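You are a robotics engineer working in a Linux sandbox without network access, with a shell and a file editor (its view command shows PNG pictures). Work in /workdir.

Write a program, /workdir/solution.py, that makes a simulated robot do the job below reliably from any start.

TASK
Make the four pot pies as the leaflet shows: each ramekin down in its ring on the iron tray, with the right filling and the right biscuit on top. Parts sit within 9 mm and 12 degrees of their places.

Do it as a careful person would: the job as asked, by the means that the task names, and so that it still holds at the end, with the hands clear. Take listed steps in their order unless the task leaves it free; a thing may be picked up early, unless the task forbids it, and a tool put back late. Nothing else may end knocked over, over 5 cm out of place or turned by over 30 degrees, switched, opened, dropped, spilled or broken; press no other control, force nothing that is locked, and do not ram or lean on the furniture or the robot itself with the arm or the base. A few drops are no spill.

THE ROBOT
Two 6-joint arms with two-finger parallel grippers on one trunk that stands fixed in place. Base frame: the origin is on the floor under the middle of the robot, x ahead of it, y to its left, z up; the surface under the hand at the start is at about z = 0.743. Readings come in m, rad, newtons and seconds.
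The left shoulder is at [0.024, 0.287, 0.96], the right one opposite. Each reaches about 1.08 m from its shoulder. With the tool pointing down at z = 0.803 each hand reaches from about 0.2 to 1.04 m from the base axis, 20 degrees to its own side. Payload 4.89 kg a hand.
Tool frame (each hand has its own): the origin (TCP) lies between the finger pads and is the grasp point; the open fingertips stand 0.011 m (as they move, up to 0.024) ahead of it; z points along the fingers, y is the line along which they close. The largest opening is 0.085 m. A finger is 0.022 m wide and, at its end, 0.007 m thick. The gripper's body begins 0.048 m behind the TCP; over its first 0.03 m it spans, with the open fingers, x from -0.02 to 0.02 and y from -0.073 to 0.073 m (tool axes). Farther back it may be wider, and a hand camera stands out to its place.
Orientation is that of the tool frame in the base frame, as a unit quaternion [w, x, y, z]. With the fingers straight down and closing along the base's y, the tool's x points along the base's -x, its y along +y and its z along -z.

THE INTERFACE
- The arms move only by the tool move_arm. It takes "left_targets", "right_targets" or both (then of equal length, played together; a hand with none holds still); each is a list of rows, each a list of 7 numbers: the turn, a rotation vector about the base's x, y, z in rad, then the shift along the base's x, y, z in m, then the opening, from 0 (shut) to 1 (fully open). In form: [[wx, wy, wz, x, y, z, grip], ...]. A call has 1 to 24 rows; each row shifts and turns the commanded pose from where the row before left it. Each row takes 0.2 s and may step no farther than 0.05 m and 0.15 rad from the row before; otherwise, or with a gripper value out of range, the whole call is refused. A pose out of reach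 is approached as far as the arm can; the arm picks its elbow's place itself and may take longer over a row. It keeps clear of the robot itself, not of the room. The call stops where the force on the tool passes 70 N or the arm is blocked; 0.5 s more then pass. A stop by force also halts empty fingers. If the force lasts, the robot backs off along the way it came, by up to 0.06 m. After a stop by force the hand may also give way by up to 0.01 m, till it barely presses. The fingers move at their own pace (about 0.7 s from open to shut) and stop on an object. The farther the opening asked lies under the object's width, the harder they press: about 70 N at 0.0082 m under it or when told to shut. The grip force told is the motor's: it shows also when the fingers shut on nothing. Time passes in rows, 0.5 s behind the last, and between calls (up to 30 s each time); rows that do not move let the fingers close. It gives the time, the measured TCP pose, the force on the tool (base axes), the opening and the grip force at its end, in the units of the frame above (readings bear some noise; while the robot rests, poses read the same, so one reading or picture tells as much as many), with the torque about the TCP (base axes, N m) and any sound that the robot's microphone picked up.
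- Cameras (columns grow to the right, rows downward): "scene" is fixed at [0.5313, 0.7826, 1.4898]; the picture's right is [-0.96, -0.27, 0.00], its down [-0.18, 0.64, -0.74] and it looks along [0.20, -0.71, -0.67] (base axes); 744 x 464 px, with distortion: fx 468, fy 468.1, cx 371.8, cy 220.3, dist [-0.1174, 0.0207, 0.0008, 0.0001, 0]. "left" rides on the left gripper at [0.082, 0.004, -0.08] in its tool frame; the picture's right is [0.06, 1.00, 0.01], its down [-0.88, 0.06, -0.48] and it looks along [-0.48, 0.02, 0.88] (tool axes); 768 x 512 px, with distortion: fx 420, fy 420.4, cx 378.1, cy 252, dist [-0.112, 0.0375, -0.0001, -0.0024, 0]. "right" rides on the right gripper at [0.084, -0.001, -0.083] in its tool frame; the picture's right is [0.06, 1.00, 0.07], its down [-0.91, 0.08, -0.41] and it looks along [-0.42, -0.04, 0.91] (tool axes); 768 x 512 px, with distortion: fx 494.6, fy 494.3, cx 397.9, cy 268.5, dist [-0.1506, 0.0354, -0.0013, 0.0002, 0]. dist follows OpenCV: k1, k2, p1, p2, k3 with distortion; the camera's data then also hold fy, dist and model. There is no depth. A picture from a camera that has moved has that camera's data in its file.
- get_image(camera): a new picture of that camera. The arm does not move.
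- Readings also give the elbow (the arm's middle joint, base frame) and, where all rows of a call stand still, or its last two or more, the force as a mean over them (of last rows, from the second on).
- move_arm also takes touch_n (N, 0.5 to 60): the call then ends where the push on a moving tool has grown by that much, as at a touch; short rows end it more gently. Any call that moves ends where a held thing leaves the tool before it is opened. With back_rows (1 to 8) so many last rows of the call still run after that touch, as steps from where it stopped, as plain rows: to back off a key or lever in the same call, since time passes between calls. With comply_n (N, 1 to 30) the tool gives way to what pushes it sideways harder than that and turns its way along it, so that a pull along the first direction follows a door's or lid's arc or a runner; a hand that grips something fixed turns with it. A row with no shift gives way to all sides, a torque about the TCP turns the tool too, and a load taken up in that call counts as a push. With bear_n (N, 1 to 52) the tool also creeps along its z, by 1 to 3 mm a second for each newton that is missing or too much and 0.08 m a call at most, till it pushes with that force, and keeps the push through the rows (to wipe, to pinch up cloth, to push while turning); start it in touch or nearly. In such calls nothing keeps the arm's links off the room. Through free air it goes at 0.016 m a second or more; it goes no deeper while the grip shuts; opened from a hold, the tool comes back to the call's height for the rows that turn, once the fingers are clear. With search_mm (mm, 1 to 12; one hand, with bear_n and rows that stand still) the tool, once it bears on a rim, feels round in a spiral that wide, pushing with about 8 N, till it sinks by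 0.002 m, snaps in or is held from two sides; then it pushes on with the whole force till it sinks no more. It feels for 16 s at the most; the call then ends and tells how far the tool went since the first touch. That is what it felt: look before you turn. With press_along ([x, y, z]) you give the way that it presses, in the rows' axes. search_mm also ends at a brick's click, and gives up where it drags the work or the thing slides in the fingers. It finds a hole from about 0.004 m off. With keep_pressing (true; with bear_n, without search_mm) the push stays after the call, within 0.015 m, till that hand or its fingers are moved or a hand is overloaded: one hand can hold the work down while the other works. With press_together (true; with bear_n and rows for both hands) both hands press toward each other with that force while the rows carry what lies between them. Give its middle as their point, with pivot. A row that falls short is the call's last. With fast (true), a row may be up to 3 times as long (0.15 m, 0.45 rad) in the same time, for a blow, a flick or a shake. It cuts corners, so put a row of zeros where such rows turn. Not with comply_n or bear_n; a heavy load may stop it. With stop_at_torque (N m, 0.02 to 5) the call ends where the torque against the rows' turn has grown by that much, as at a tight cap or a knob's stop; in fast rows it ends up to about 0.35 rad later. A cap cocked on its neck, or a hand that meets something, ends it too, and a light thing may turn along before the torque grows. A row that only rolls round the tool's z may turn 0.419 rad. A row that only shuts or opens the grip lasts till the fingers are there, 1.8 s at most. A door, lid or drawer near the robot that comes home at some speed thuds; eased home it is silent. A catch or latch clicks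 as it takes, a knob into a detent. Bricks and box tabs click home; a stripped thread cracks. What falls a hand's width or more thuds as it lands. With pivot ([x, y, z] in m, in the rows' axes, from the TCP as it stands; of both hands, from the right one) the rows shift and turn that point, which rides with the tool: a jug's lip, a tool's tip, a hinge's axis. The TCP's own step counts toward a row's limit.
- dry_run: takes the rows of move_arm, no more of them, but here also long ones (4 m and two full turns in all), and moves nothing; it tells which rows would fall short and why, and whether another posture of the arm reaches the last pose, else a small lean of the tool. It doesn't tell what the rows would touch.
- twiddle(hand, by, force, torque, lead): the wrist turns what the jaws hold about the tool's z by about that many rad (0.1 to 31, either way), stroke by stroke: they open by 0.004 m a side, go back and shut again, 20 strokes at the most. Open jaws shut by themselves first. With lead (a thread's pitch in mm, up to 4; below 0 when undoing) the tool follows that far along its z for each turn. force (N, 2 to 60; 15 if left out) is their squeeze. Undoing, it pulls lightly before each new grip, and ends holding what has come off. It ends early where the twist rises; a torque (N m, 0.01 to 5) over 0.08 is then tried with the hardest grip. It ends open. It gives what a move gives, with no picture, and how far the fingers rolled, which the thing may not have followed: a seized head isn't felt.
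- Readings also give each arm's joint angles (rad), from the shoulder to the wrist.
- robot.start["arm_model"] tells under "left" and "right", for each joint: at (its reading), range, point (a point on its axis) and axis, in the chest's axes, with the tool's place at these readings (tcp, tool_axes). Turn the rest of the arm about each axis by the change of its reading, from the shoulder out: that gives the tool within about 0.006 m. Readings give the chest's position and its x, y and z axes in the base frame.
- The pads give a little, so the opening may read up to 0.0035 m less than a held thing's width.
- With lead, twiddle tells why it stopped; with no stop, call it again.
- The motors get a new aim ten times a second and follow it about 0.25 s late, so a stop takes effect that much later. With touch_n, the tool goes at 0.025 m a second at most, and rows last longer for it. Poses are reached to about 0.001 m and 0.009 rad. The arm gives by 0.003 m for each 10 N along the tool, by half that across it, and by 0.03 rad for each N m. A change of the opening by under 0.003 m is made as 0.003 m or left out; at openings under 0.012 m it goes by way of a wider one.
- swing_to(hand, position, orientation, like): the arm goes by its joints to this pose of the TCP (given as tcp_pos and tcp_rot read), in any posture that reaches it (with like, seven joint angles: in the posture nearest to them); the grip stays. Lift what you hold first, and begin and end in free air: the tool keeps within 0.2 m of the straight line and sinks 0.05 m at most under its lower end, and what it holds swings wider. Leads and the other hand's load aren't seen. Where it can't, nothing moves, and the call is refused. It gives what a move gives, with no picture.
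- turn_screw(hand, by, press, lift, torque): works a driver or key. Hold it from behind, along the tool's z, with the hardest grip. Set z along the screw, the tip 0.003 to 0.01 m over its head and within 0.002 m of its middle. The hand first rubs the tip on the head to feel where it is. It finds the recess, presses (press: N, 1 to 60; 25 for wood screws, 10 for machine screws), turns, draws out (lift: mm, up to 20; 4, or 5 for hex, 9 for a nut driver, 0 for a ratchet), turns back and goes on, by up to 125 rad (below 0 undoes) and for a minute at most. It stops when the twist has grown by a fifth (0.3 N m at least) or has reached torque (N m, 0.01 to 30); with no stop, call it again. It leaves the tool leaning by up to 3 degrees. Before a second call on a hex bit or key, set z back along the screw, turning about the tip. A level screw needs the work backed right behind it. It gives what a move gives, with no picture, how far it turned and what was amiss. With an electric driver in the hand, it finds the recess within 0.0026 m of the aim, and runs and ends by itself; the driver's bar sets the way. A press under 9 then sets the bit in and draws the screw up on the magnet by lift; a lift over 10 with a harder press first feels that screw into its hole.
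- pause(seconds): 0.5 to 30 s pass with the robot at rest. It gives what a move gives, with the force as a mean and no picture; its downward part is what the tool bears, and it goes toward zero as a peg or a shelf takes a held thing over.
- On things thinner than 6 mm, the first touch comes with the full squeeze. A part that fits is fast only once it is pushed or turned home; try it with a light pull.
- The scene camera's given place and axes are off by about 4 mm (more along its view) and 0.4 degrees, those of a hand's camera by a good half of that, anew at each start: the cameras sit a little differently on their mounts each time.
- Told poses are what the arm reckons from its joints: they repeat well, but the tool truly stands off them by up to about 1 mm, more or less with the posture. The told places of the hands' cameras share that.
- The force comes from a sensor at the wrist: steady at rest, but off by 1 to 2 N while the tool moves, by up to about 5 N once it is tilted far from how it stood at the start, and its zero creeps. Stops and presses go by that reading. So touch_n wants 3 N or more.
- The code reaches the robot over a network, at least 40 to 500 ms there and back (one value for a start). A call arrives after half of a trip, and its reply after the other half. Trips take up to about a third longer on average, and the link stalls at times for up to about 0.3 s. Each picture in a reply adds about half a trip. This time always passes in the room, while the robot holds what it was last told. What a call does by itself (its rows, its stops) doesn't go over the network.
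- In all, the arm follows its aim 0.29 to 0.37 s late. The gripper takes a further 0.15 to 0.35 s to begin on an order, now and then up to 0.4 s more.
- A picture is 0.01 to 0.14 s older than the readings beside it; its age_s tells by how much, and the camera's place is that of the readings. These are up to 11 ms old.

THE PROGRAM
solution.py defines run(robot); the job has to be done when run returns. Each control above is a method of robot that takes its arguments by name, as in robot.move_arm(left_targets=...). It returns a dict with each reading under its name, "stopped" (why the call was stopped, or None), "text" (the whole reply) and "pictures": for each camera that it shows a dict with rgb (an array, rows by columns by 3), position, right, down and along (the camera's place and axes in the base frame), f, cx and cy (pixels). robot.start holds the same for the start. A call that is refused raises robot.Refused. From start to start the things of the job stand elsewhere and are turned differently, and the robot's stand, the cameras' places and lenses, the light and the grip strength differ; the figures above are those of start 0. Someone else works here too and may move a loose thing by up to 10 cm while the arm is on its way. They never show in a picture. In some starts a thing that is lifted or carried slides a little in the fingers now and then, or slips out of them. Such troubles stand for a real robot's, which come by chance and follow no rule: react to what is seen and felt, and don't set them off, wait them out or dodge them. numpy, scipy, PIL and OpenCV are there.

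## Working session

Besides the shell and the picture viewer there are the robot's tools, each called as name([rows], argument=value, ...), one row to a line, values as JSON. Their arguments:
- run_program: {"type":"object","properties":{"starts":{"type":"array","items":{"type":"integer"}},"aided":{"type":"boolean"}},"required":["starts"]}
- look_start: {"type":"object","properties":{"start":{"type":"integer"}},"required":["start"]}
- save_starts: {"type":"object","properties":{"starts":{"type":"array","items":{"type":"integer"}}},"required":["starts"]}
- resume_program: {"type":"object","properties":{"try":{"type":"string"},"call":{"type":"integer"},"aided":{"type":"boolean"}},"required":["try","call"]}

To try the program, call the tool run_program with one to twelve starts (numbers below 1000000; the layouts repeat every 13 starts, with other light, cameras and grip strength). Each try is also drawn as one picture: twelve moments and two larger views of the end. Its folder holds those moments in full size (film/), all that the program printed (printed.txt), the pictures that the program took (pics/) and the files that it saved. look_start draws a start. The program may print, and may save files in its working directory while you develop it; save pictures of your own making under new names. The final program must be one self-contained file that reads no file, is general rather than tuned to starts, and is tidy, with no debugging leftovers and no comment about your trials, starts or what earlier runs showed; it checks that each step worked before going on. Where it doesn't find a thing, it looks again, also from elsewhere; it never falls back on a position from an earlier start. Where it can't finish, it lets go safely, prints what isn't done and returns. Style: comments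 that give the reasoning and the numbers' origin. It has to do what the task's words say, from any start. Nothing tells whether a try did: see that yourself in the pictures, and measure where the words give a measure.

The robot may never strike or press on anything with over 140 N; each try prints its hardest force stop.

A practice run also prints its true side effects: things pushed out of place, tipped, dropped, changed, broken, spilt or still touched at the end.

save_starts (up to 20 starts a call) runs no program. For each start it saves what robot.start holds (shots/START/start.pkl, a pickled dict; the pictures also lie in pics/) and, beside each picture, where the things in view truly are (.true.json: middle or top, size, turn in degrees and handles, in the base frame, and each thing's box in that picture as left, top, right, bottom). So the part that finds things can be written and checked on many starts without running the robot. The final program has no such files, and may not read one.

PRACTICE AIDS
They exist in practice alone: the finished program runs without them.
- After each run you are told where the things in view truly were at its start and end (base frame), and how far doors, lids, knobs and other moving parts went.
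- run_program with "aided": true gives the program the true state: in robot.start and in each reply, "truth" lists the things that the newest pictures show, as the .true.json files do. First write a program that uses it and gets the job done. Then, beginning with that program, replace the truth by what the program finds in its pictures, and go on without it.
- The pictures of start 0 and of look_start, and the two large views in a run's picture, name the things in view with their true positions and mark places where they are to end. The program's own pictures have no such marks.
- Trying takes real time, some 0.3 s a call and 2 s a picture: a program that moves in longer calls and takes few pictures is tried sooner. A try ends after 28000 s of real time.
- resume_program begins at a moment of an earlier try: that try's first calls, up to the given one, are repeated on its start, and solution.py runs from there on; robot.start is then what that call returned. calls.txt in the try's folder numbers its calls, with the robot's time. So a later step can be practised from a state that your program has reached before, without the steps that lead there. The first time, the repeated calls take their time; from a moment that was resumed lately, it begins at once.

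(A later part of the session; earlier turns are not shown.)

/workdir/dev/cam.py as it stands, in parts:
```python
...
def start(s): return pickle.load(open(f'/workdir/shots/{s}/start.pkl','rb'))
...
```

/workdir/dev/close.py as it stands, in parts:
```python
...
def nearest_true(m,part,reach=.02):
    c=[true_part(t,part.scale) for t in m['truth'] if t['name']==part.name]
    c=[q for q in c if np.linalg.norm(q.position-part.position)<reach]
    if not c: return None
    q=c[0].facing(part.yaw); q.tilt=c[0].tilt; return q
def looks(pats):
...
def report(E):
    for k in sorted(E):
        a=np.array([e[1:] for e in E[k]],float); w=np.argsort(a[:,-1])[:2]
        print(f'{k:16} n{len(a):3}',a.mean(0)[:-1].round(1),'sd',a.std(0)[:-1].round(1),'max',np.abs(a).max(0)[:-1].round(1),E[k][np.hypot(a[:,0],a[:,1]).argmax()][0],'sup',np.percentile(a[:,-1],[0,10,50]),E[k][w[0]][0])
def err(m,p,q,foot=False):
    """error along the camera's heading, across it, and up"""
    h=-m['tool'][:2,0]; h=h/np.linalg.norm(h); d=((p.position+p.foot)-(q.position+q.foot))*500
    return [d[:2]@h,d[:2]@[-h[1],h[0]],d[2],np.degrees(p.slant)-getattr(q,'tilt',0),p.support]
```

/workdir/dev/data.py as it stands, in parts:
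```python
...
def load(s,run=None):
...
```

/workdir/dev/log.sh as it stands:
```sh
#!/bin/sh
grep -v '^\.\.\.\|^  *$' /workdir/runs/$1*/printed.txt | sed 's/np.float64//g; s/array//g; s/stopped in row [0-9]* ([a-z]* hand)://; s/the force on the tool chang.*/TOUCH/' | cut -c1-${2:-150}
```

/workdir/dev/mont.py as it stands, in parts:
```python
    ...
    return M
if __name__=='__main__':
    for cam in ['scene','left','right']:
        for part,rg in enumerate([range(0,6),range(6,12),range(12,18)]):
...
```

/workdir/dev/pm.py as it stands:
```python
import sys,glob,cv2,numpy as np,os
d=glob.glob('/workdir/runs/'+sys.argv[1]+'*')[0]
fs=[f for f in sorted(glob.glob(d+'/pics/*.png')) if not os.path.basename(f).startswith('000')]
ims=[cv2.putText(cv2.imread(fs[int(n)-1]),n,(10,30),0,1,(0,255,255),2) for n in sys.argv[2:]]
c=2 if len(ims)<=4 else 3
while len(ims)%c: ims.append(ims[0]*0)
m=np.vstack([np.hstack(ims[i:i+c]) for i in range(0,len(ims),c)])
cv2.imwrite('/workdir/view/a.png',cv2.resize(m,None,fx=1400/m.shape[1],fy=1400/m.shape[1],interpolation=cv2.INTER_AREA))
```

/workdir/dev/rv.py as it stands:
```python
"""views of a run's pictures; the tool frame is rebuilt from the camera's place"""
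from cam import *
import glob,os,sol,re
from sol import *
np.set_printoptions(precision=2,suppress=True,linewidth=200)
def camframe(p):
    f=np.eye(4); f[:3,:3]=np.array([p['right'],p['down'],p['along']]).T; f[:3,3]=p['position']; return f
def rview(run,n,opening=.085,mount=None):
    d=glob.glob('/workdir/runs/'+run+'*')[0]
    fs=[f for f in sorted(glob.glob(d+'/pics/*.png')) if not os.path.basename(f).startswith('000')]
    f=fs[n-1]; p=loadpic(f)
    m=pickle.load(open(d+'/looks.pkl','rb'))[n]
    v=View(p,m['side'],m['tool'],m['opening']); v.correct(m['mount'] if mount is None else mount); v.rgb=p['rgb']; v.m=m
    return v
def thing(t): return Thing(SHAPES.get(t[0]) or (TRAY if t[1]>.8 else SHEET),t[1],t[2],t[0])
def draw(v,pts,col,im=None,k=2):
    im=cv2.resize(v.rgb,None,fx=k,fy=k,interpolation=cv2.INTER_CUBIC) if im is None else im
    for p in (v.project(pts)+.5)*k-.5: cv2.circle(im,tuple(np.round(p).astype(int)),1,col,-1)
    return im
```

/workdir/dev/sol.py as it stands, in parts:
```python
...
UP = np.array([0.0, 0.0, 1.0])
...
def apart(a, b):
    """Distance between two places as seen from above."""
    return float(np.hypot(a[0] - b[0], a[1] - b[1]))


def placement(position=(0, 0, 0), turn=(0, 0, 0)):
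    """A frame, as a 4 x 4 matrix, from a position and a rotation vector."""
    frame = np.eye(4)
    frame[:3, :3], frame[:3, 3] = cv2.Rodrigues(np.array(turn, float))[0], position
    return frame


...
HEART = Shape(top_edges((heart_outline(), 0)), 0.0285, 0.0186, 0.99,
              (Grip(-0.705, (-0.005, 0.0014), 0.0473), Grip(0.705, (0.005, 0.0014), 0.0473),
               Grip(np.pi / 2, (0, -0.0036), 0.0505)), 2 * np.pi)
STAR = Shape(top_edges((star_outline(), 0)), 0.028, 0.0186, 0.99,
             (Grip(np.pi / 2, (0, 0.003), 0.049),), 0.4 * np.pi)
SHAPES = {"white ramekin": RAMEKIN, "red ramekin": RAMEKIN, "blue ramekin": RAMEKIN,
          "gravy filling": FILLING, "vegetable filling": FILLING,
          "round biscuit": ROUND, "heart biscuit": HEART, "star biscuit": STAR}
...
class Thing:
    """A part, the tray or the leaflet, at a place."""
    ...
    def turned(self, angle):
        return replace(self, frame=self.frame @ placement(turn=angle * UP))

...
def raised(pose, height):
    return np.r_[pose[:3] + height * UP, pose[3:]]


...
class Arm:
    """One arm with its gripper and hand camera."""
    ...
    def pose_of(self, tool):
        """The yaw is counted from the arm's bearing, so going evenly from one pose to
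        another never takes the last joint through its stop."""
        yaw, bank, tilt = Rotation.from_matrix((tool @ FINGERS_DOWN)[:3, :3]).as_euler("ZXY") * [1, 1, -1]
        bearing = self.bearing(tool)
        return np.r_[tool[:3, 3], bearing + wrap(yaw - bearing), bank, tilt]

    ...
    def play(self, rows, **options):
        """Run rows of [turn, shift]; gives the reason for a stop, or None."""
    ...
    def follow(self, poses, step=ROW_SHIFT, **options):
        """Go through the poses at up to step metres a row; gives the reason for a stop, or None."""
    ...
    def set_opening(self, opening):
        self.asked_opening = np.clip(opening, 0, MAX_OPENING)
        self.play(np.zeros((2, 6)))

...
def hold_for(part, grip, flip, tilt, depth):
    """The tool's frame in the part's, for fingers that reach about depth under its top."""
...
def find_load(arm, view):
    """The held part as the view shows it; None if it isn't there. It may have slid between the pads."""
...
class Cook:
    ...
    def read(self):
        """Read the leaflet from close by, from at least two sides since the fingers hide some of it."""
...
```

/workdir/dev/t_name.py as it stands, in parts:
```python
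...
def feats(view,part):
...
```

```bash
cd /workdir/dev; ./log.sh 011_start31 130 | sed -n '3,7p;22,34p'; echo; ./log.sh 011_start32 130 | sed -n '23,62p'; echo; ./log.sh 011_start33 130 | sed -n '3,16p'; echo; ./log.sh 011_start34 130 | sed -n '8,16p'
```

```text
t 162 call 66 plan white ramekin [650.  285.6 771.5] ('left', (0.03), ([15., -4.,  0.]), ([19.4]))
   conf 31 [0.2 0.7 0.5] yaw 0.0 sl 0.4 sup 0.97 
   load pic 33 None F 73.8 w 5.0
Looking again, because the white ramekin isn't in the fingers as it was gripped.
   follow [ 0.8 -0.1 12.6] [ 0.1 -0.3 -0.1] [ 0.2 -0.4  0.2]  TOUCH
around 59 [660.3 318.3] 12 [('white ramekin', ([760.2, 443.6, 771.3]), 0), ('red ramekin', ([853.8, 291.3, 771.7]), 0), ('white ra
around 63 [827.8  60.4] 12 []
t 389 call 156 plan white ramekin [652.1 286.  771.2] ('left', (0.03), ([-15.,  -4.,   0.]), ([-10.6]))
   conf 64 [0.5 0.3 0.9] yaw -0.0 sl 0.3 sup 0.97 
   load pic 66 [ 0.  -0.  -6.1] yaw 0.3 sl 1.0 sup 1.00 F 73.7 w 5.0
   follow [ 0.3  0.1 12. ] [-0.1  0.   0. ] [ 0.1 -0.7  0.2]  TOUCH
   conf 67 [ 0.6 -0.3 -0.8] yaw 0.0 sl 0.2 sup 1.00 
t 428 call 170 plan white ramekin [760.2 443.6 771.3] ('left', (0.03), ([-15.,   4.,   0.]), ([-10.6]))
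   conf 68 [0.4 0.5 0.7] yaw -0.0 sl 0.1 sup 0.98 
   load pic 70 None F 60.2 w 0.0
Looking again, because the white ramekin isn't in the fingers as it was gripped.
around 74 [752.1 411.1] 12 [('blue ramekin', ([898.7, 505. , 771.7]), 0), ('red ramekin', ([853.8, 291.3, 771.7]), 0), ('white ram
around 78 [714.4 -13. ] 12 [('round biscuit', ([ 790.4, -156.9,  758.2]), 1)]

   load pic 60 None F 52.0 w 5.6
Looking again, because the white ramekin isn't in the fingers as it was gripped.
   follow [ 0.8  0.1 11.9] [-0.   0.1  0.3] [-0.1  0.2  1.1]  TOUCH
around 64 [604.2 361.6] 12 [('red ramekin', ([625.7, 521.9, 791. ]), 1), ('white ramekin', ([595.4, 397. , 791.2]), 0)]
around 68 [813.5  91.4] 12 [('vegetable filling', ([779.9, -91.2, 784. ]), 0), ('round biscuit', ([869. , -73.2, 775.5]), 1)]
t 377 call 168 plan white ramekin [595.4 397.  791.2] ('left', (0.02), ([-15.,   4.,   0.]), ([-15.9]))
   conf 69 [ 0.1 -0.2  0.5] yaw 0.0 sl 0.5 sup 0.97 
   load pic 71 None F 52.3 w 5.6
Looking again, because the white ramekin isn't in the fingers as it was gripped.
   follow [ 0.5  0.4 12.4] [-0.2  0.2  0. ] [0.7 0.  0.8]  TOUCH
around 75 [586.1 361.3] 12 [('red ramekin', ([625.7, 521.9, 791. ]), 1), ('white ramekin', ([596.1, 396.5, 791.2]), 0)]
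around 79 [793.8  93.2] 12 [('vegetable filling', ([779.9, -91.2, 784. ]), 0), ('round biscuit', ([869. , -73.2, 775.5]), 1)]
t 449 call 198 plan white ramekin [596.1 396.5 791.2] ('left', (0.02), ([-15.,   4.,   0.]), ([-15.9]))
   conf 80 [0.3 0.2 0.7] yaw 0.0 sl 0.5 sup 0.97 
   load pic 82 None F 52.2 w 5.6
Looking again, because the white ramekin isn't in the fingers as it was gripped.
   follow [ 0.3  0.4 11.4] [-0.1  0.1 -0.1] [ 0.4 -0.2  0.5]  TOUCH
around 86 [587.5 361.8] 12 [('red ramekin', ([625.7, 521.9, 791. ]), 1), ('white ramekin', ([597.2, 396.7, 791.5]), 0)]
around 90 [794.8  92.7] 12 [('vegetable filling', ([779.9, -91.2, 784. ]), 0), ('round biscuit', ([869. , -73.2, 775.5]), 1)]
t 522 call 228 plan white ramekin [597.2 396.7 791.5] ('left', (0.02), ([-15.,   4.,   0.]), ([-15.9]))
   conf 91 [ 0.2 -0.1  0.3] yaw 0.0 sl 0.5 sup 0.96 
   load pic 93 None F 52.2 w 5.6
Looking again, because the white ramekin isn't in the fingers as it was gripped.
   follow [ 0.1 -0.3 12.1] [-0.1 -0.2  0.1] [ 0.7 -0.5 -1.1]  TOUCH
around 97 [588.2 360.6] 12 [('red ramekin', ([625.7, 521.9, 791. ]), 1), ('white ramekin', ([597.6, 395.2, 790.9]), 1)]
around 101 [793.8  92.5] 12 [('vegetable filling', ([779.9, -91.2, 784. ]), 0), ('round biscuit', ([869. , -73.2, 775.5]), 1)]
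t 593 call 258 plan white ramekin [597.6 395.2 790.9] ('left', (0.02), ([-15.,   4.,   0.]), ([-15.9]))
   conf 102 [ 0.2 -0.   0.9] yaw 0.0 sl 0.4 sup 0.97 
   load pic 104 None F 51.7 w 5.3
Looking again, because the white ramekin isn't in the fingers as it was gripped.
   follow [ 0.   0.4 11.5] [0.1 0.2 0.1] [ 0.5 -0.5  0.4]  TOUCH
around 108 [587.8 359.4] 12 [('red ramekin', ([625.7, 521.9, 791. ]), 1), ('white ramekin', ([597.6, 394.9, 791.1]), 0)]
around 112 [794.6  92.2] 12 [('vegetable filling', ([779.9, -91.2, 784. ]), 0), ('round biscuit', ([869. , -73.2, 775.5]), 1)]
t 666 call 288 plan white ramekin [597.6 394.9 791.1] ('left', (0.02), ([-15.,   4.,   0.]), ([-15.9]))
   conf 113 [0.3 0.1 0.7] yaw 0.0 sl 0.5 sup 0.97 
   load pic 115 None F 52.2 w 5.3
Looking again, because the white ramekin isn't in the fingers as it was gripped.
   follow [ 0.8  0.  12. ] [-0.1  0.2  0.3] [-0.1 -1.4  0. ]  TOUCH
around 119 [589.2 359.7] 12 [('red ramekin', ([625.7, 521.9, 791. ]), 1), ('white ramekin', ([598.9, 394.5, 791.2]), 0)]
around 123 [794.2  92.5] 12 [('vegetable filling', ([779.9, -91.2, 784. ]), 0), ('round biscuit', ([869. , -73.2, 775.5]), 1)]

t 144 call 66 plan white ramekin [724.6 297.1 783.8] ('left', (0.03), ([-30.,   4.,   0.]), ([-38.1]))
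   conf 31 [0.3 0.4 0.7] yaw -0.0 sl 0.5 sup 0.97 
   load pic 33 None F 70.8 w 5.9
Looking again, because the white ramekin isn't in the fingers as it was gripped.
   follow [-0.  -0.2 12.2] [0.2 0.3 0. ] [ 1.  -0.3  1.9]  TOUCH
around 37 [705.5 263.8] 12 [('blue ramekin', ([868.5, 330.8, 783.9]), 0), ('red ramekin', ([677.8, 451.4, 784.2]), 0), ('white ram
around 41 [868.  101.3] 12 []
t 204 call 96 plan white ramekin [724.4 297.4 783.7] ('left', (0.02), ([-30.,   4.,   0.]), ([-38.1]))
   conf 42 [0.1 0.1 0.8] yaw 0.0 sl 0.5 sup 0.94 
   load pic 44 None F 70.5 w 5.9
Looking again, because the white ramekin isn't in the fingers as it was gripped.
   follow [-0.2 -0.8 12.1] [-0.  0. -0.] [ 0.   0.  -0.1]  TOUCH
around 48 [705.  263.6] 12 [('blue ramekin', ([868.5, 330.8, 783.9]), 0), ('red ramekin', ([677.8, 451.4, 784.2]), 0), ('white ram
around 52 [867.8 101.5] 12 []

around 37 [656.9 279.1] 12 [('white ramekin', ([827.4, 362.5, 772. ]), 0), ('blue ramekin', ([832.8, 217.4, 771.9]), 0), ('red ram
around 41 [851.1   4. ] 12 [('vegetable filling', ([ 795.6, -173.1,  765.9]), 1), ('round biscuit', ([ 874.2, -171.6,  757.1]), 0)
t 235 call 96 plan white ramekin [680.4 254.6 772.3] ('left', (0.02), ([45., -4.,  0.]), ([45.2]))
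   conf 42 [0.6 1.  0.1] yaw -0.0 sl 0.6 sup 0.94 
   load pic 44 None F 27.3 w 5.1
Looking again, because the white ramekin isn't in the fingers as it was gripped.
   follow [ 0.2  0.  12.7] [-0.2 -0.3  0.2] [ 0.   0.1 -1.8]  TOUCH
around 48 [656.7 280. ] 12 [('white ramekin', ([827.4, 362.5, 772. ]), 0), ('blue ramekin', ([832.8, 217.4, 771.9]), 0), ('red ram
around 52 [851.1   4. ] 12 [('vegetable filling', ([ 795.6, -173.1,  765.9]), 1), ('round biscuit', ([ 874.2, -171.6,  757.1]), 0)
```

```bash
cd /workdir/dev && cat > t_load.py <<'EOF'
from close import *
import sys,time,types
from t_name import feats
E={}
for tag,kind,m,mk,e,tray in looks(sys.argv[1:]):
    if kind!='held': continue
    q=nearest_true(m,e); v=mk(); nm=e.name.split()[-1] if 'ramekin' in e.name else e.name.split()[0]
    arm=types.SimpleNamespace(load=thing(m['load']),tool=m['tool'],opening=m['opening'])
    h=find_load(arm,v)
    if q and h: E.setdefault(nm,[]).append([tag]+err(m,h,q))
    elif q: f=feats(v,q); print('MISSED',tag,e.name,f and np.array(f))
    elif h: print('FALSE',tag,e.name,h.support)
    if q and (np.linalg.norm(q.position-e.position)>2.7e-3 or q.tilt>3): print('  slide',tag,e.name,np.array(err(m,q,e)[:3]).round(1),q.tilt,'tooltilt',round(np.degrees(np.arcsin(m['tool'][2,0]))),h and np.array(err(m,h,q)[:4]).round(1))
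report(E)
EOF
python - <<'EOF'
s=open('t_name.py').read()
i=s.index('E={}'); s=s[:i]+"if __name__=='__main__':\n"+''.join('  '+l for l in s[i:].splitlines(True))
open('t_name.py','w').write(s)
EOF
python t_load.py 011; ./log.sh 011_start32 130 | grep -A14 'plan round' | head -24; ./log.sh 011_start31 130 | grep -A7 'plan gravy' | head -16
```

```text
MISSED 011/31:32 white ramekin None
MISSED 011/31:33 white ramekin None
MISSED 011/31:43 white ramekin None
MISSED 011/31:44 white ramekin None
MISSED 011/31:80 white ramekin None
MISSED 011/31:81 white ramekin None
MISSED 011/31:172 red ramekin None
MISSED 011/31:178 red ramekin None
MISSED 011/31:179 red ramekin None
MISSED 011/31:222 red ramekin None
MISSED 011/31:223 red ramekin None
  slide 011/31:289 blue ramekin [-1.  -0.8  1. ] 5 tooltilt 30 [ 1.   0.8 -1.  -4.4]
MISSED 011/32:32 white ramekin None
MISSED 011/32:33 white ramekin None
MISSED 011/32:43 white ramekin None
MISSED 011/32:44 white ramekin None
MISSED 011/32:59 white ramekin None
MISSED 011/32:144 red ramekin None
MISSED 011/32:145 red ramekin [-0.26  1.01  0.    0.    0.    0.    0.  ]
MISSED 011/32:180 round biscuit [-0.65  0.37  0.04  0.29  0.02  0.41  0.06]
MISSED 011/33:32 white ramekin None
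MISSED 011/33:33 white ramekin None
MISSED 011/33:65 white ramekin [-0.11  0.28  0.    0.    0.    0.    0.  ]
MISSED 011/33:92 white ramekin None
MISSED 011/33:224 white ramekin None
MISSED 011/34:32 white ramekin None
MISSED 011/34:33 white ramekin None
MISSED 011/34:263 white ramekin None
MISSED 011/34:370 white ramekin None
MISSED 011/34:371 white ramekin None
gravy            n  4 [-0.3  0.4 -0.3  0.4] sd [0.7 0.1 0.1 0. ] max [1.3 0.6 0.5 0.4] 011/32:176 sup [0. 0. 0.] 011/32:163
ramekin          n  7 [ 0.2  0.5  0.1 -0.7] sd [0.6 0.7 1.3 1.8] max [1.  1.2 2.3 4.4] 011/31:288 sup [0. 0. 0.] 011/31:285
round            n  1 [-0.1 -0.5 -0.6  0.2] sd [0. 0. 0. 0.] max [0.1 0.5 0.6 0.2] 011/32:179 sup [0. 0. 0.] 011/32:179
vegetable        n  4 [ 1.1 -0.1 -1.1  0.1] sd [0.4 0.1 0.1 0.3] max [1.6 0.3 1.2 0.5] 011/32:167 sup [0. 0. 0.] 011/32:167
t 1123 call 500 plan round biscuit [869.  -73.2 775.5] ('right', (0.22), ([-120.,    0.,  -10.]), ([-120.9]))
   conf 178 [-0.3 -0.6  0.2] yaw -0.0 sl 0.9 sup 0.96 
   grip under 0.8 read -0.5 F 4.7
   load pic 180 None F 5.0 w 56.8
Looking again, because the round biscuit isn't in the fingers as it was gripped.
around 184 [867.5 -74.9] 12 [('round biscuit', ([ 788.8, -177.5,  775.5]), 2), ('round biscuit', ([867.4, -74. , 776.7]), 1)]
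around 188 [803.  126.7] 12 []
t 1196 call 533 plan round biscuit [867.4 -74.  776.7] ('right', (0.24), ([60.,  0., 10.]), ([59.1]))
   conf 189 [ 0.1  0.2 -0.1] yaw -0.0 sl 0.3 sup 0.89 
   grip under 2.8 read 3.2 F 0.1
   load pic 191 None F 0.0 w 53.1
Looking again, because the round biscuit isn't in the fingers as it was gripped.
around 195 [866.6 -75.1] 11 [('round biscuit', ([ 788.8, -177.5,  775.5]), 2)]
around 199 [803.3 126.6] 11 []
survey a round biscuit (([730.2, 146.8, 748.1]), (-150.9), (1.056)) 11 [([ 2.4, -0. ,  1.5]), ([-1.5,  2.9,  1.3])]
survey a round biscuit (([730.4, 146.9, 748. ]), (-150.9), (1.056)) 11 [([ 1.9, -0.4,  1.8]), ([-1.4,  3. ,  1.3])]
survey a round biscuit (([730.3, 146.9, 748.1]), (-150.9), (1.056)) 11 [([ 1.9, -0.3,  1.6]), ([-1.6,  2.9,  1.3])]
survey a round biscuit (([730.3, 146.8, 748.2]), (-150.9), (1.056)) 11 [([ 2. , -0.2,  1.7]), ([-1.6,  3.1,  1.5])]
Not finished, because a round biscuit can't be found. Not in place: round biscuit, round biscuit, heart biscuit, star biscuit.
cpu 365.209819408
```

```bash
cd /workdir/dev && sed -n '503,550p' ../runs/011_start32/calls.txt | cut -c1-150; python - <<'EOF'
import pickle,numpy as np
np.set_printoptions(precision=1,suppress=True)
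for r,ns,nm in (('32',range(178,193),'round'),('31',range(68,73),'white')):
    L=pickle.load(open('/workdir/runs/011_start%s/looks.pkl'%r,'rb'))
    for n in ns: print(n,L[n]['call'],L[n]['tool'][:3,3]*1000,round(L[n]['opening']*1000,1),[(t['centre'],t['tilt'],t['size']) for t in L[n]['truth'] if nm in t['name']])
EOF
python pm.py 011_start32 178 180 189 190
```

```text
503 1129.6 s move_arm
504 1132.2 s move_arm
505 1133.8 s move_arm
506 1135.5 s move_arm
507 1135.6 s get_image
508 1139.5 s move_arm
509 1139.6 s get_image
510 1144.4 s move_arm
511 1146.1 s move_arm
512 1148.3 s move_arm
513 1149.9 s move_arm
514 1151.5 s move_arm
515 1157.0 s move_arm
516 1157.2 s get_image
517 1159.5 s move_arm
518 1159.7 s get_image
519 1162.1 s move_arm
520 1162.3 s get_image
521 1164.6 s move_arm
522 1164.8 s get_image
523 1179.0 s move_arm
524 1180.2 s move_arm
525 1186.5 s move_arm
526 1187.5 s move_arm
527 1187.7 s get_image
528 1190.0 s move_arm
529 1190.2 s get_image
530 1192.8 s move_arm
531 1192.9 s get_image
532 1195.5 s move_arm
533 1195.7 s get_image
534 1210.7 s move_arm
535 1212.1 s move_arm
536 1218.5 s move_arm
537 1220.1 s move_arm
538 1220.3 s get_image
539 1221.6 s move_arm
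540 1224.2 s move_arm
541 1226.1 s move_arm
542 1227.9 s move_arm
543 1229.6 s move_arm
544 1231.2 s move_arm
545 1232.6 s move_arm
546 1234.2 s move_arm
547 1235.8 s move_arm
548 1237.7 s move_arm
549 1239.3 s move_arm
550 1241.0 s move_arm
178 502 [867.6 -75.1 835.6] 72.3 [([0.789, -0.177, 0.766], 0, [0.057, 0.057, 0.02]), ([0.869, -0.074, 0.766], 0, [0.057, 0.057, 0.02])]
179 507 [868.  -75.1 835.7] 56.8 [([0.789, -0.177, 0.766], 0, [0.057, 0.057, 0.02]), ([0.868, -0.074, 0.816], 0, [0.057, 0.057, 0.02])]
180 509 [803.  126.7 857.3] 56.8 [([0.789, -0.177, 0.766], 0, [0.057, 0.057, 0.02]), ([0.803, 0.128, 0.837], 0, [0.057, 0.057, 0.02])]
181 516 [816.2 -88.7 987.4] 85.1 [([0.789, -0.177, 0.766], 0, [0.057, 0.057, 0.02]), ([0.868, -0.074, 0.766], 0, [0.057, 0.057, 0.02])]
182 518 [791.2 -37.3 987. ] 85.1 [([0.789, -0.177, 0.766], 0, [0.057, 0.057, 0.02]), ([0.868, -0.074, 0.766], 0, [0.057, 0.057, 0.02])]
183 520 [809.8 -89.4 987.9] 85.1 [([0.789, -0.177, 0.766], 0, [0.057, 0.057, 0.02]), ([0.868, -0.074, 0.766], 0, [0.057, 0.057, 0.02])]
184 522 [ 836.9 -141.3  987. ] 85.1 [([0.789, -0.177, 0.766], 0, [0.057, 0.057, 0.02]), ([0.868, -0.074, 0.766], 0, [0.057, 0.057, 0.02])]
185 527 [830.  122.1 988.3] 84.8 [([0.789, -0.177, 0.766], 0, [0.057, 0.057, 0.02]), ([0.868, -0.074, 0.766], 0, [0.057, 0.057, 0.02])]
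186 529 [814.7 185.3 986.6] 84.8 [([0.789, -0.177, 0.766], 0, [0.057, 0.057, 0.02]), ([0.868, -0.074, 0.766], 0, [0.057, 0.057, 0.02])]
187 531 [744.3 139.1 987.7] 84.8 [([0.789, -0.177, 0.766], 0, [0.057, 0.057, 0.02]), ([0.868, -0.074, 0.766], 0, [0.057, 0.057, 0.02])]
188 533 [791.3  68.  987.2] 84.8 [([0.789, -0.177, 0.766], 0, [0.057, 0.057, 0.02]), ([0.868, -0.074, 0.766], 0, [0.057, 0.057, 0.02])]
189 538 [867.  -75.7 836. ] 71.9 [([0.789, -0.177, 0.766], 0, [0.057, 0.057, 0.02]), ([0.868, -0.074, 0.766], 0, [0.057, 0.057, 0.02])]
190 551 [867.1 -75.2 837.1] 53.1 [([0.789, -0.177, 0.766], 0, [0.057, 0.057, 0.02]), ([1.866, 10.382, -59.982], 0, [0.057, 0.057, 0.02])]
191 553 [803.3 126.6 857.3] 53.1 [([0.789, -0.177, 0.766], 0, [0.057, 0.057, 0.02]), ([1.866, 10.382, -59.982], 0, [0.057, 0.057, 0.02])]
192 560 [816.3 -87.9 987.5] 85.1 [([0.789, -0.177, 0.766], 0, [0.057, 0.057, 0.02]), ([1.866, 10.382, -59.982], 0, [0.057, 0.057, 0.02])]
68 172 [752.2 412.7 827.6] 20.9 [([0.821, 0.027, 0.758], 0, [0.071, 0.071, 0.04]), ([0.761, 0.444, 0.753], 0, [0.071, 0.071, 0.04])]
69 177 [752.2 411.9 827.6] 0.0 [([0.821, 0.027, 0.758], 0, [0.071, 0.071, 0.04]), ([0.787, 0.525, 0.753], 0, [0.071, 0.071, 0.04])]
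70 179 [714.4 -13.  817.9] 0.0 [([0.821, 0.027, 0.758], 0, [0.071, 0.071, 0.04]), ([0.787, 0.525, 0.753], 0, [0.071, 0.071, 0.04])]
71 186 [810.6 422.5 973.8] 85.3 [([0.821, 0.027, 0.758], 0, [0.071, 0.071, 0.04]), ([0.787, 0.525, 0.753], 0, [0.071, 0.071, 0.04])]
72 188 [741.4 470.2 972.2] 85.3 [([0.821, 0.027, 0.758], 0, [0.071, 0.071, 0.04]), ([0.787, 0.525, 0.753], 0, [0.071, 0.071, 0.04])]
```

View /workdir/view/a.png

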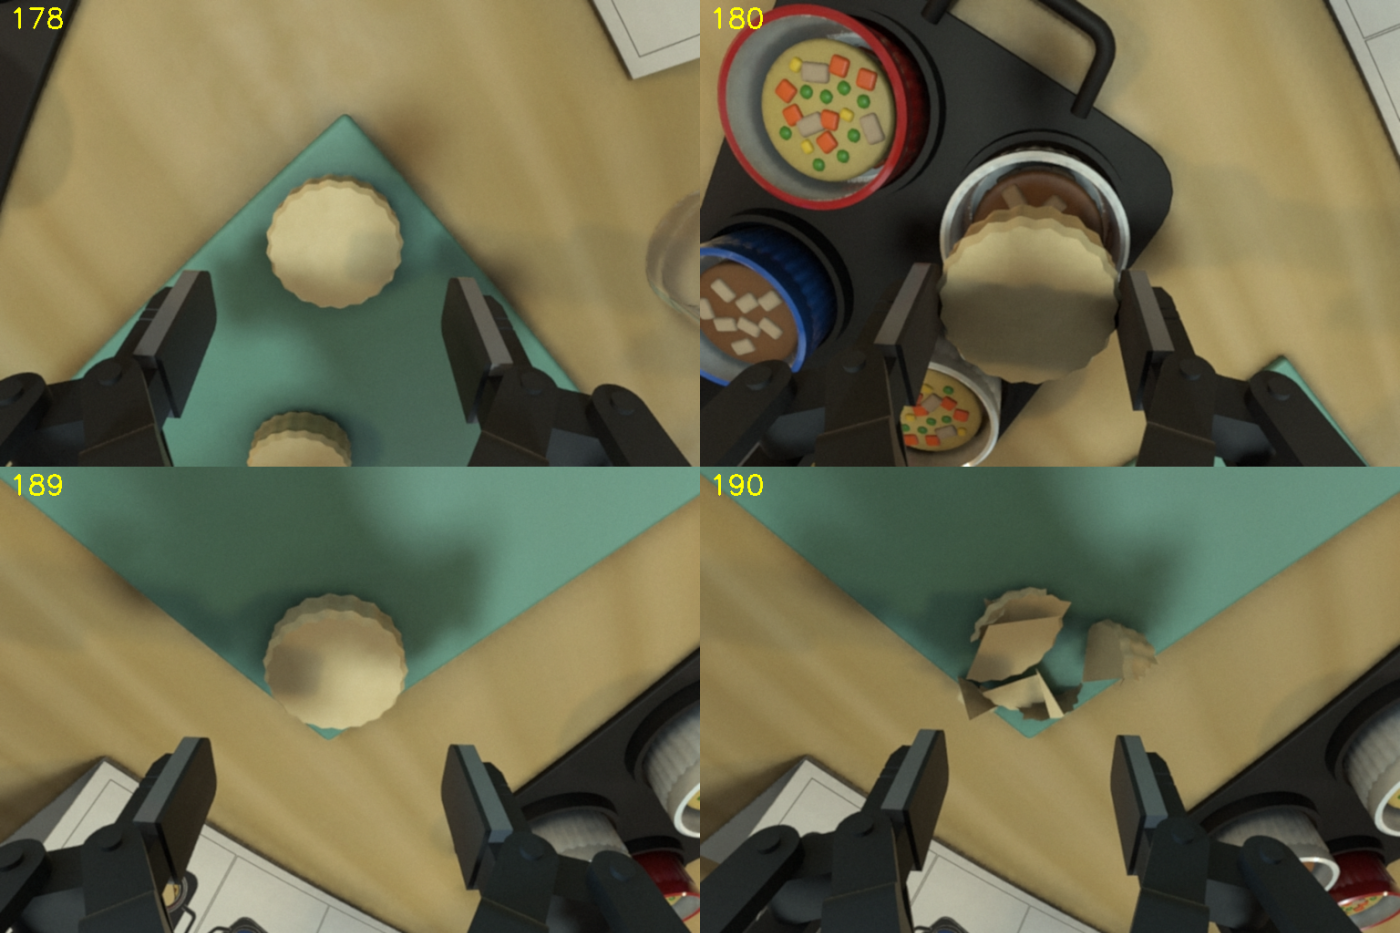

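```bash
cd /workdir && cat > solution.py <<'EOF'
import numpy as np
def run(robot):
    w=0.0533*1.056
    def op(o,n=2):
        r=robot.move_arm(right_targets=[[0]*6+[o/.085]]*n)
        p=robot.get_image(camera='right')
        print('under %.1f read %.1f F %.1f t %.2f'%((w-o)*1000,(w-r['right_grip_width'])*1000,r['right_gripper_force'],r['time_s']),r['right_force'],[t['centre'] for t in p['truth'] if 'round' in t['name']][1:],'| then %.1f F %.1f'%((w-p.get('right_grip_width',0))*1000,p.get('right_gripper_force',-1)))
        return r
    print(robot.start['text'])
    for s in range(5):
        o=w-.0008-s*.0005
        if s: op(o+.0045)
        r=op(o)
        if s==0: print(r['text'])
EOF
```

```text
(no output)
```

resume_program(try="011_start32", call=540, aided=true)

```text
start 32: the program ran to its end; ended at 1242 s after 18 calls; force stops 0; side effects: pie top2 broken; picture: runs/012_start32/film.png
truly, at the start (base frame, m): iron pie tray middle [0.73, 0.147, 0.76], turned -151.0 degrees; white ramekin middle [0.78, 0.554, 0.77], turned -71.0 degrees; white ramekin middle [0.667, 0.407, 0.77], turned -71.0 degrees; red ramekin middle [0.626, 0.522, 0.77], turned -2.0 degrees; blue ramekin middle [0.89, 0.417, 0.77], turned -42.0 degrees; gravy filling middle [0.877, -0.161, 0.771], turned -102.0 degrees; vegetable filling middle [0.791, -0.305, 0.771], turned -88.0 degrees; vegetable filling middle [0.78, -0.091, 0.771], turned 103.0 degrees; gravy filling middle [0.662, -0.129, 0.771], turned -15.0 degrees; round biscuit middle [0.789, -0.177, 0.766], turned 44.0 degrees; round biscuit middle [0.869, -0.074, 0.766], turned -159.0 degrees; heart biscuit middle [0.668, -0.208, 0.766], turned 149.0 degrees; star biscuit middle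 [0.713, -0.408, 0.758], turned 32.0 degrees; pastry board middle [0.794, -0.199, 0.752], turned -76.0 degrees
truly, at the end (base frame, m): iron pie tray middle [0.73, 0.147, 0.76], turned -151.0 degrees; white ramekin middle [0.707, 0.074, 0.775], turned -73.0 degrees; white ramekin middle [0.805, 0.129, 0.775], turned -73.0 degrees; red ramekin middle [0.755, 0.22, 0.775], turned 0.0 degrees; blue ramekin middle [0.656, 0.165, 0.775], turned -43.0 degrees; gravy filling middle [0.656, 0.163, 0.773], turned -104.0 degrees; vegetable filling middle [0.756, 0.219, 0.773], turned -89.0 degrees; vegetable filling middle [0.706, 0.072, 0.773], turned 118.0 degrees; gravy filling middle [0.806, 0.129, 0.773], turned -16.0 degrees; round biscuit middle [0.789, -0.177, 0.766], turned 44.0 degrees; round biscuit middle [1.866, 10.382, -59.982], turned -158.0 degrees; heart biscuit middle [0.668, -0.208, 0.766], turned 149.0 degrees; pastry board middle [0.794, -0.199, 0.752], turned -76.0 degrees; tumbler middle [1.041, -0.178, 0.794], turned -56.0 degrees; pot pie leaflet middle [1.083, 0.15, 0.88], turned -80.0 degrees
.1503]
left_tcp_rot: [-0.004, 0.0, 1.0, 0.001]
left_force: [-0.1, -0.8, -0.7]
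left_wrist_torque: [0.11, -0.02, 0.0]
left_grip_width: 0.0848
left_gripper_force: 0.1
left_joint angles: [-0.52, -0.14, 0.0, 1.679, 1.536, 1.574, -0.52]
left_elbow: [0.012, 0.3849, 1.3809]
right_tcp_pos: [0.8673, -0.0748, 0.7871]
right_tcp_rot: [0.074, -0.497, 0.863, 0.043]
right_force: [0.2, -0.4, -0.1]
right_wrist_torque: [0.07, 0.04, 0.03]
right_grip_width: 0.0719
right_gripper_force: 0.0
right_joint angles: [0.216, 1.07, 0.0, 0.894, 2.08, 1.445, -0.822]
right_elbow: [0.4228, -0.333, 1.164]
right joints allow a turn about the tool's z of: [3.84, -2.094]
chest position: [0.0001, 0.0, 0.96]
chest axes: [[1.0, 0.0, 0.0], [0.0, 1.0, 0.0], [0.0, 0.0, 1.0]]
under 0.8 read -0.5 F 1.9 t 1226.10 [0.3, -0.4, -0.1] [[0.868, -0.074, 0.766]] | then 56.3 F -1.0
time_s: 1226.1
left_tcp_pos: [0.5008, 0.5189, 1.1503]
left_tcp_rot: [-0.004, 0.0, 1.0, 0.001]
left_force: [-0.2, -1.0, -0.4]
left_mean force: [-0.31, -0.98, -0.51]
left_wrist_torque: [0.14, -0.05, 0.01]
left_grip_width: 0.0848
left_gripper_force: 0.0
left_joint angles: [-0.52, -0.14, 0.0, 1.679, 1.536, 1.574, -0.52]
left_elbow: [0.012, 0.3849, 1.3809]
right_tcp_pos: [0.8673, -0.0748, 0.7872]
right_tcp_rot: [0.074, -0.497, 0.863, 0.043]
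right_force: [0.3, -0.4, -0.1]
right_mean force: [0.34, -0.3, -0.08]
right_wrist_torque: [0.07, 0.04, 0.01]
right_grip_width: 0.0568
right_gripper_force: 1.9
right_joint angles: [0.216, 1.07, 0.0, 0.894, 2.079, 1.445, -0.822]
right_elbow: [0.4228, -0.333, 1.164]
right joints allow a turn about the tool's z of: [3.84, -2.094]
chest position: [0.0001, 0.0, 0.96]
chest axes: [[1.0, 0.0, 0.0], [0.0, 1.0, 0.0], [0.0, 0.0, 1.0]]
under -3.2 read -3.4 F 0.1 t 1228.20 [0.6, -0.1, 0.0] [[0.868, -0.074, 0.766]] | then 56.3 F -1.0
under 1.3 read 1.2 F 0.6 t 1230.20 [0.8, -1.1, 2.1] [[1.866, 10.382, -59.982]] | then 56.3 F -1.0
under -2.7 read -2.8 F 0.0 t 1232.00 [0.3, -0.5, -0.5] [[1.866, 10.382, -59.982]] | then 56.3 F -1.0
under 1.8 read 1.2 F 0.0 t 1234.00 [-0.2, -0.3, -0.2] [[1.866, 10.382, -59.982]] | then 56.3 F -1.0
under -2.2 read -2.8 F 0.1 t 1236.10 [0.3, -0.4, -0.5] [[1.866, 10.382, -59.982]] | then 56.3 F -1.0
under 2.3 read 2.2 F 0.0 t 1238.00 [0.0, -0.4, 0.0] [[1.866, 10.382, -59.982]] | then 56.3 F -1.0
under -1.7 read -1.8 F 0.1 t 1239.90 [0.1, -0.4, 0.2] [[1.866, 10.382, -59.982]] | then 56.3 F -1.0
under 2.8 read 2.2 F 0.0 t 1241.80 [0.1, -0.4, 0.1] [[1.866, 10.382, -59.982]] | then 56.3 F -1.0
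```

```bash
cd /workdir && cat > dev/x1.py <<'EOF'

def run(robot):
    arm=Arm(robot,'right'); sc=1.056
    def truth(name,near):
        p=robot.get_image(camera='right')
        return [t for t in p['truth'] if name in t['name'] and apart(t['centre'],near)<.03]
    def series(w,name,seq):
        here=arm.pose.copy(); out=[]
        for back,under in seq:
            arm.set_opening(w-under/1000+back/1000)
            arm.set_opening(w-under/1000)
            out.append('b%.0f u%.1f r%.1f F%.1f'%(back,under,(w-arm.opening)*1000,arm.squeeze))
            if arm.squeeze<1 and not truth(name,here): out.append('BROKE'); break
        print(name,' | '.join(out))
        arm.set_opening(w+.016)
    w=.0533*sc; arm.asked_opening=w+.016
    series(w,'round',[(16,.8)]*3+[(4.5,.8)]*3+[(16,1.3)]*3+[(3.1,1.3)]*2+[(4.5,1.3)]*3+[(16,1.8),(16,2.3),(16,3),(16,4),(16,5)])
    z=arm.pose[2]; p=np.array([.7888,-.1775,z,np.radians(45),0,0])
    arm.follow([raised(arm.pose,.06),raised(p,.06)]); arm.follow([p],.01)
    series(w,'round',[(16,u) for u in (-.2,.3,.8,1.3,1.8,2.3,3,4,5,6)])
EOF
cat dev/sol.py dev/x1.py > solution.py
```

```text
(no output)
```

resume_program(try="011_start32", call=540, aided=true)

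```text
start 32: the program ran to its end; ended at 1282 s after 37 calls; force stops 0; side effects: pie top1 broken; pie top2 broken; picture: runs/013_start32/film.png
truly, at the start (base frame, m): iron pie tray middle [0.73, 0.147, 0.76], turned -151.0 degrees; white ramekin middle [0.78, 0.554, 0.77], turned -71.0 degrees; white ramekin middle [0.667, 0.407, 0.77], turned -71.0 degrees; red ramekin middle [0.626, 0.522, 0.77], turned -2.0 degrees; blue ramekin middle [0.89, 0.417, 0.77], turned -42.0 degrees; gravy filling middle [0.877, -0.161, 0.771], turned -102.0 degrees; vegetable filling middle [0.791, -0.305, 0.771], turned -88.0 degrees; vegetable filling middle [0.78, -0.091, 0.771], turned 103.0 degrees; gravy filling middle [0.662, -0.129, 0.771], turned -15.0 degrees; round biscuit middle [0.789, -0.177, 0.766], turned 44.0 degrees; round biscuit middle [0.869, -0.074, 0.766], turned -159.0 degrees; heart biscuit middle [0.668, -0.208, 0.766], turned 149.0 degrees; star biscuit middle [0.713, -0.408, 0.758], turned 32.0 degrees; pastry board middle [0.794, -0.199, 0.752], turned -76.0 degrees
truly, at the end (base frame, m): iron pie tray middle [0.73, 0.147, 0.76], turned -151.0 degrees; white ramekin middle [0.707, 0.074, 0.775], turned -73.0 degrees; white ramekin middle [0.805, 0.129, 0.775], turned -73.0 degrees; red ramekin middle [0.755, 0.22, 0.775], turned 0.0 degrees; blue ramekin middle [0.656, 0.165, 0.775], turned -43.0 degrees; gravy filling middle [0.656, 0.163, 0.773], turned -104.0 degrees; vegetable filling middle [0.756, 0.219, 0.773], turned -89.0 degrees; vegetable filling middle [0.706, 0.072, 0.773], turned 118.0 degrees; gravy filling middle [0.806, 0.129, 0.773], turned -16.0 degrees; round biscuit middle [-1.124, 10.136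, -59.982], turned 44.0 degrees; round biscuit middle [1.866, 10.382, -59.982], turned -158.0 degrees; heart biscuit middle [0.668, -0.208, 0.766], turned 149.0 degrees; pastry board middle [0.794, -0.199, 0.752], turned -76.0 degrees; tumbler middle [1.041, -0.178, 0.794], turned -56.0 degrees; pot pie leaflet middle [1.083, 0.15, 0.88], turned -80.0 degrees
round b16 u0.8 r-0.5 F1.5 | b16 u0.8 r-0.5 F4.2 | b16 u0.8 r-0.5 F5.1 | b4 u0.8 r-0.5 F5.2 | b4 u0.8 r-0.5 F1.4 | b4 u0.8 r-0.5 F4.1 | b16 u1.3 r1.5 F0.0 | BROKE
round b16 u-0.2 r-0.5 F0.1 | b16 u0.3 r-0.5 F2.6 | b16 u0.8 r-0.5 F4.6 | b16 u1.3 r-0.5 F6.9 | b16 u1.8 r-0.5 F11.4 | b16 u2.3 r-0.5 F11.2 | b16 u3.0 r-0.5 F19.0 | b16 u4.0 r5.5 F0.1 | BROKE
```

```bash
cd /workdir && cat > dev/x1.py <<'EOF'

def run(robot):
    arm=Arm(robot,'right'); sc=1.056; arm.asked_opening=arm.opening
    def truth(name,near):
        p=robot.get_image(camera='right')
        return [t for t in p['truth'] if name in t['name'] and apart(t['centre'],near)<.03]
    def series(w,name,seq):
        here=arm.pose.copy(); out=[]
        for under in seq:
            arm.set_opening(w+.016)
            arm.set_opening(w-under/1000); F=[arm.squeeze]; r=(w-arm.opening)*1000
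            if arm.squeeze<1 and under>.5 and not truth(name,here): out.append('u%.1f BROKE'%under); break
            for _ in range(2): arm.play(np.zeros((1,6))); F.append(arm.squeeze)
            out.append('u%.1f r%.1f F%s'%(under,r,'/'.join('%.0f'%f for f in F)))
        print(name,' | '.join(out))
        arm.set_opening(w+.016)
    P=[('round biscuit',.868,-.074,.7762,0),('round biscuit',.789,-.177,.7762,0),('heart biscuit',.668,-.208,.7762,149),('star biscuit',.713,-.408,.768,32)]
    for (name,x,y,z,yaw),(want,tilt,depth) in zip(P,TESTS):
        sh=SHAPES[name]
        part=Thing(sh,sc,placement([x,y,z],np.radians(yaw)*UP)@placement([0,-{HEART:-.0036,STAR:.0027}.get(sh,0)*sc,0]),name)
        c=[arm.pose_of(part.turned(a).frame@hold_for(part,sh.grips[0],f,np.radians(tilt),depth)) for f in (0,np.pi) for a in np.arange(0,6.28,sh.period or np.radians(1))]
        p=min(c,key=lambda p:abs(p[3]-np.radians(want))); w=sh.grips[0].width*sc
        arm.asked_opening=w+.016
        arm.follow([raised(arm.pose,.06),raised(p,.06)]); arm.follow([p],.01)
        print(np.degrees(p[3:]).round(),end=' ')
        series(w,name,(.3,.8,1.3,1.8,2.4,3,3.6,4.3,5,6))
    print(' '*1500)
EOF
(cat dev/sol.py dev/x1.py; echo "TESTS=[(60,0,.01),(45,10,.01),(0,10,.01),(0,0,.01)]") > solution.py
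```

```text
(no output)
```

resume_program(try="011_start32", call=540, aided=true)

```text
start 32: the program ran to its end; ended at 1376 s after 105 calls; force stops 1, the hardest at 70 N; side effects: pie top1 broken; pie top2 broken; pie top3 broken; pie top4 broken; the hand isn't clear of pie top4; picture: runs/014_start32/film.png
truly, at the start (base frame, m): iron pie tray middle [0.73, 0.147, 0.76], turned -151.0 degrees; white ramekin middle [0.78, 0.554, 0.77], turned -71.0 degrees; white ramekin middle [0.667, 0.407, 0.77], turned -71.0 degrees; red ramekin middle [0.626, 0.522, 0.77], turned -2.0 degrees; blue ramekin middle [0.89, 0.417, 0.77], turned -42.0 degrees; gravy filling middle [0.877, -0.161, 0.771], turned -102.0 degrees; vegetable filling middle [0.791, -0.305, 0.771], turned -88.0 degrees; vegetable filling middle [0.78, -0.091, 0.771], turned 103.0 degrees; gravy filling middle [0.662, -0.129, 0.771], turned -15.0 degrees; round biscuit middle [0.789, -0.177, 0.766], turned 44.0 degrees; round biscuit middle [0.869, -0.074, 0.766], turned -159.0 degrees; heart biscuit middle [0.668, -0.208, 0.766], turned 149.0 degrees; star biscuit middle [0.713, -0.408, 0.758], turned 32.0 degrees; pastry board middle [0.794, -0.199, 0.752], turned -76.0 degrees
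truly, at the end (base frame, m): iron pie tray middle [0.73, 0.147, 0.76], turned -151.0 degrees; white ramekin middle [0.707, 0.074, 0.775], turned -73.0 degrees; white ramekin middle [0.805, 0.129, 0.775], turned -73.0 degrees; red ramekin middle [0.755, 0.22, 0.775], turned 0.0 degrees; blue ramekin middle [0.656, 0.165, 0.775], turned -43.0 degrees; gravy filling middle [0.656, 0.163, 0.773], turned -104.0 degrees; vegetable filling middle [0.756, 0.219, 0.773], turned -89.0 degrees; vegetable filling middle [0.706, 0.072, 0.773], turned 118.0 degrees; gravy filling middle [0.806, 0.129, 0.773], turned -16.0 degrees; round biscuit middle [1.866, 10.382, -59.982], turned -158.0 degrees; heart biscuit middle [4.856, 10.629, -59.982], turned 149.0 degrees; star biscuit middle [0.713, -0.407, 0.758], turned 32.0 degrees; pastry board middle [0.794, -0.199, 0.752], turned -76.0 degrees; tumbler middle [1.041, -0.178, 0.794], turned -56.0 degrees
[60.  0.  0.] round biscuit u0.3 r-0.5 F1/2/1 | u0.8 r-0.5 F4/4/4 | u1.3 BROKE
[45.  0. 10.] round biscuit u0.3 r-0.5 F3/4/3 | u0.8 r-0.5 F4/4/4 | u1.3 BROKE
[19.  0. 10.] heart biscuit u0.3 r-0.3 F1/1/0 | u0.8 r-0.3 F4/4/4 | u1.3 r-0.3 F5/5/5 | u1.8 r-0.3 F11/11/11 | u2.4 r-0.3 F11/11/10 | u3.0 r-0.3 F14/15/15 | u3.6 r-0.3 F21/21/21 | u4.3 BROKE
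[-4.  0.  0.] star biscuit u0.3 r-0.4 F1/2/2 | u0.8 r-0.4 F5/4/4 | u1.3 r-0.4 F5/5/4 | u1.8 r-0.4 F7/6/6 | u2.4 r-0.4 F10/10/10 | u3.0 r-0.4 F14/14/14 | u3.6 r-0.4 F21/20/21 | u4.3 r-0.4 F26/26/25 | u5.0 r-0.4 F31/32/32 | u6.0 r-0.4 F33/32/32
```

```bash
cd /workdir && dev/log.sh 014 300
```

```text
[60.  0.  0.] round biscuit u0.3 r-0.5 F1/2/1 | u0.8 r-0.5 F4/4/4 | u1.3 BROKE
[45.  0. 10.] round biscuit u0.3 r-0.5 F3/4/3 | u0.8 r-0.5 F4/4/4 | u1.3 BROKE
[19.  0. 10.] heart biscuit u0.3 r-0.3 F1/1/0 | u0.8 r-0.3 F4/4/4 | u1.3 r-0.3 F5/5/5 | u1.8 r-0.3 F11/11/11 | u2.4 r-0.3 F11/11/10 | u3.0 r-0.3 F14/15/15 | u3.6 r-0.3 F21/21/21 | u4.3 BROKE
[-4.  0.  0.] star biscuit u0.3 r-0.4 F1/2/2 | u0.8 r-0.4 F5/4/4 | u1.3 r-0.4 F5/5/4 | u1.8 r-0.4 F7/6/6 | u2.4 r-0.4 F10/10/10 | u3.0 r-0.4 F14/14/14 | u3.6 r-0.4 F21/20/21 | u4.3 r-0.4 F26/26/25 | u5.0 r-0.4 F31/32/32 | u6.0 r-0.4 F33/32/32
```

```bash
cd /workdir && sed -i 's/(want,tilt,depth) in/(want,tilt,depth,seq) in/; s/series(w,name,(.3,.*/series(w,name,seq)/; s/    print(. .\*1500)/    arm.follow([raised(arm.pose,.1)]); print(" "*2500)/' dev/x1.py && (cat dev/sol.py dev/x1.py; echo "TESTS=[(60,0,.01,[.8]*6+[1.0]*6),(45,0,.008,[1.3,1.8]),(0,10,.01,[1.3,1.8,2.4]),(-40,0,.008,[1.3,1.8,2.4,3])]") > solution.py
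```

```text
(no output)
```

resume_program(try="011_start32", call=540, aided=true)

```text
start 32: the program ran to its end; ended at 1364 s after 97 calls; force stops 0; side effects: none; picture: runs/015_start32/film.png
truly, at the start (base frame, m): iron pie tray middle [0.73, 0.147, 0.76], turned -151.0 degrees; white ramekin middle [0.78, 0.554, 0.77], turned -71.0 degrees; white ramekin middle [0.667, 0.407, 0.77], turned -71.0 degrees; red ramekin middle [0.626, 0.522, 0.77], turned -2.0 degrees; blue ramekin middle [0.89, 0.417, 0.77], turned -42.0 degrees; gravy filling middle [0.877, -0.161, 0.771], turned -102.0 degrees; vegetable filling middle [0.791, -0.305, 0.771], turned -88.0 degrees; vegetable filling middle [0.78, -0.091, 0.771], turned 103.0 degrees; gravy filling middle [0.662, -0.129, 0.771], turned -15.0 degrees; round biscuit middle [0.789, -0.177, 0.766], turned 44.0 degrees; round biscuit middle [0.869, -0.074, 0.766], turned -159.0 degrees; heart biscuit middle [0.668, -0.208, 0.766], turned 149.0 degrees; star biscuit middle [0.713, -0.408, 0.758], turned 32.0 degrees; pastry board middle [0.794, -0.199, 0.752], turned -76.0 degrees
truly, at the end (base frame, m): iron pie tray middle [0.73, 0.147, 0.76], turned -151.0 degrees; white ramekin middle [0.707, 0.074, 0.775], turned -73.0 degrees; white ramekin middle [0.805, 0.129, 0.775], turned -73.0 degrees; red ramekin middle [0.755, 0.22, 0.775], turned 0.0 degrees; blue ramekin middle [0.656, 0.165, 0.775], turned -43.0 degrees; gravy filling middle [0.656, 0.163, 0.773], turned -104.0 degrees; vegetable filling middle [0.756, 0.219, 0.773], turned -89.0 degrees; vegetable filling middle [0.706, 0.072, 0.773], turned 118.0 degrees; gravy filling middle [0.806, 0.129, 0.773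], turned -16.0 degrees; round biscuit middle [0.788, -0.177, 0.766], turned 44.0 degrees; round biscuit middle [0.868, -0.074, 0.766], turned -158.0 degrees; star biscuit middle [0.713, -0.409, 0.758], turned 32.0 degrees; pastry board middle [0.794, -0.199, 0.752], turned -76.0 degrees; tumbler middle [1.041, -0.178, 0.794], turned -56.0 degrees
```

```bash
cd /workdir && dev/log.sh 015 400
```

```text
[60.  0.  0.] round biscuit u0.8 r-0.5 F2/2/2 | u0.8 r-0.5 F4/4/4 | u0.8 r-0.5 F5/4/5 | u0.8 r-0.5 F5/5/5 | u0.8 r-0.5 F5/5/5 | u0.8 r-0.5 F5/5/5 | u1.0 r-0.5 F6/5/5 | u1.0 r-0.5 F5/5/5 | u1.0 r-0.5 F5/5/5 | u1.0 r-0.5 F5/5/5 | u1.0 r-0.5 F5/5/5 | u1.0 r-0.5 F5/5/5
[45.  0.  0.] round biscuit u1.3 r-0.5 F6/6/6 | u1.8 r-0.5 F10/8/9
[19.  0. 10.] heart biscuit u1.3 r-0.3 F4/4/4 | u1.8 r-0.3 F11/11/11 | u2.4 r-0.3 F10/10/11
[-40.   0.   0.] star biscuit u1.3 r0.2 F4/4/4 | u1.8 r0.2 F6/6/6 | u2.4 r0.2 F10/10/10 | u3.0 r0.2 F15/15/15
```

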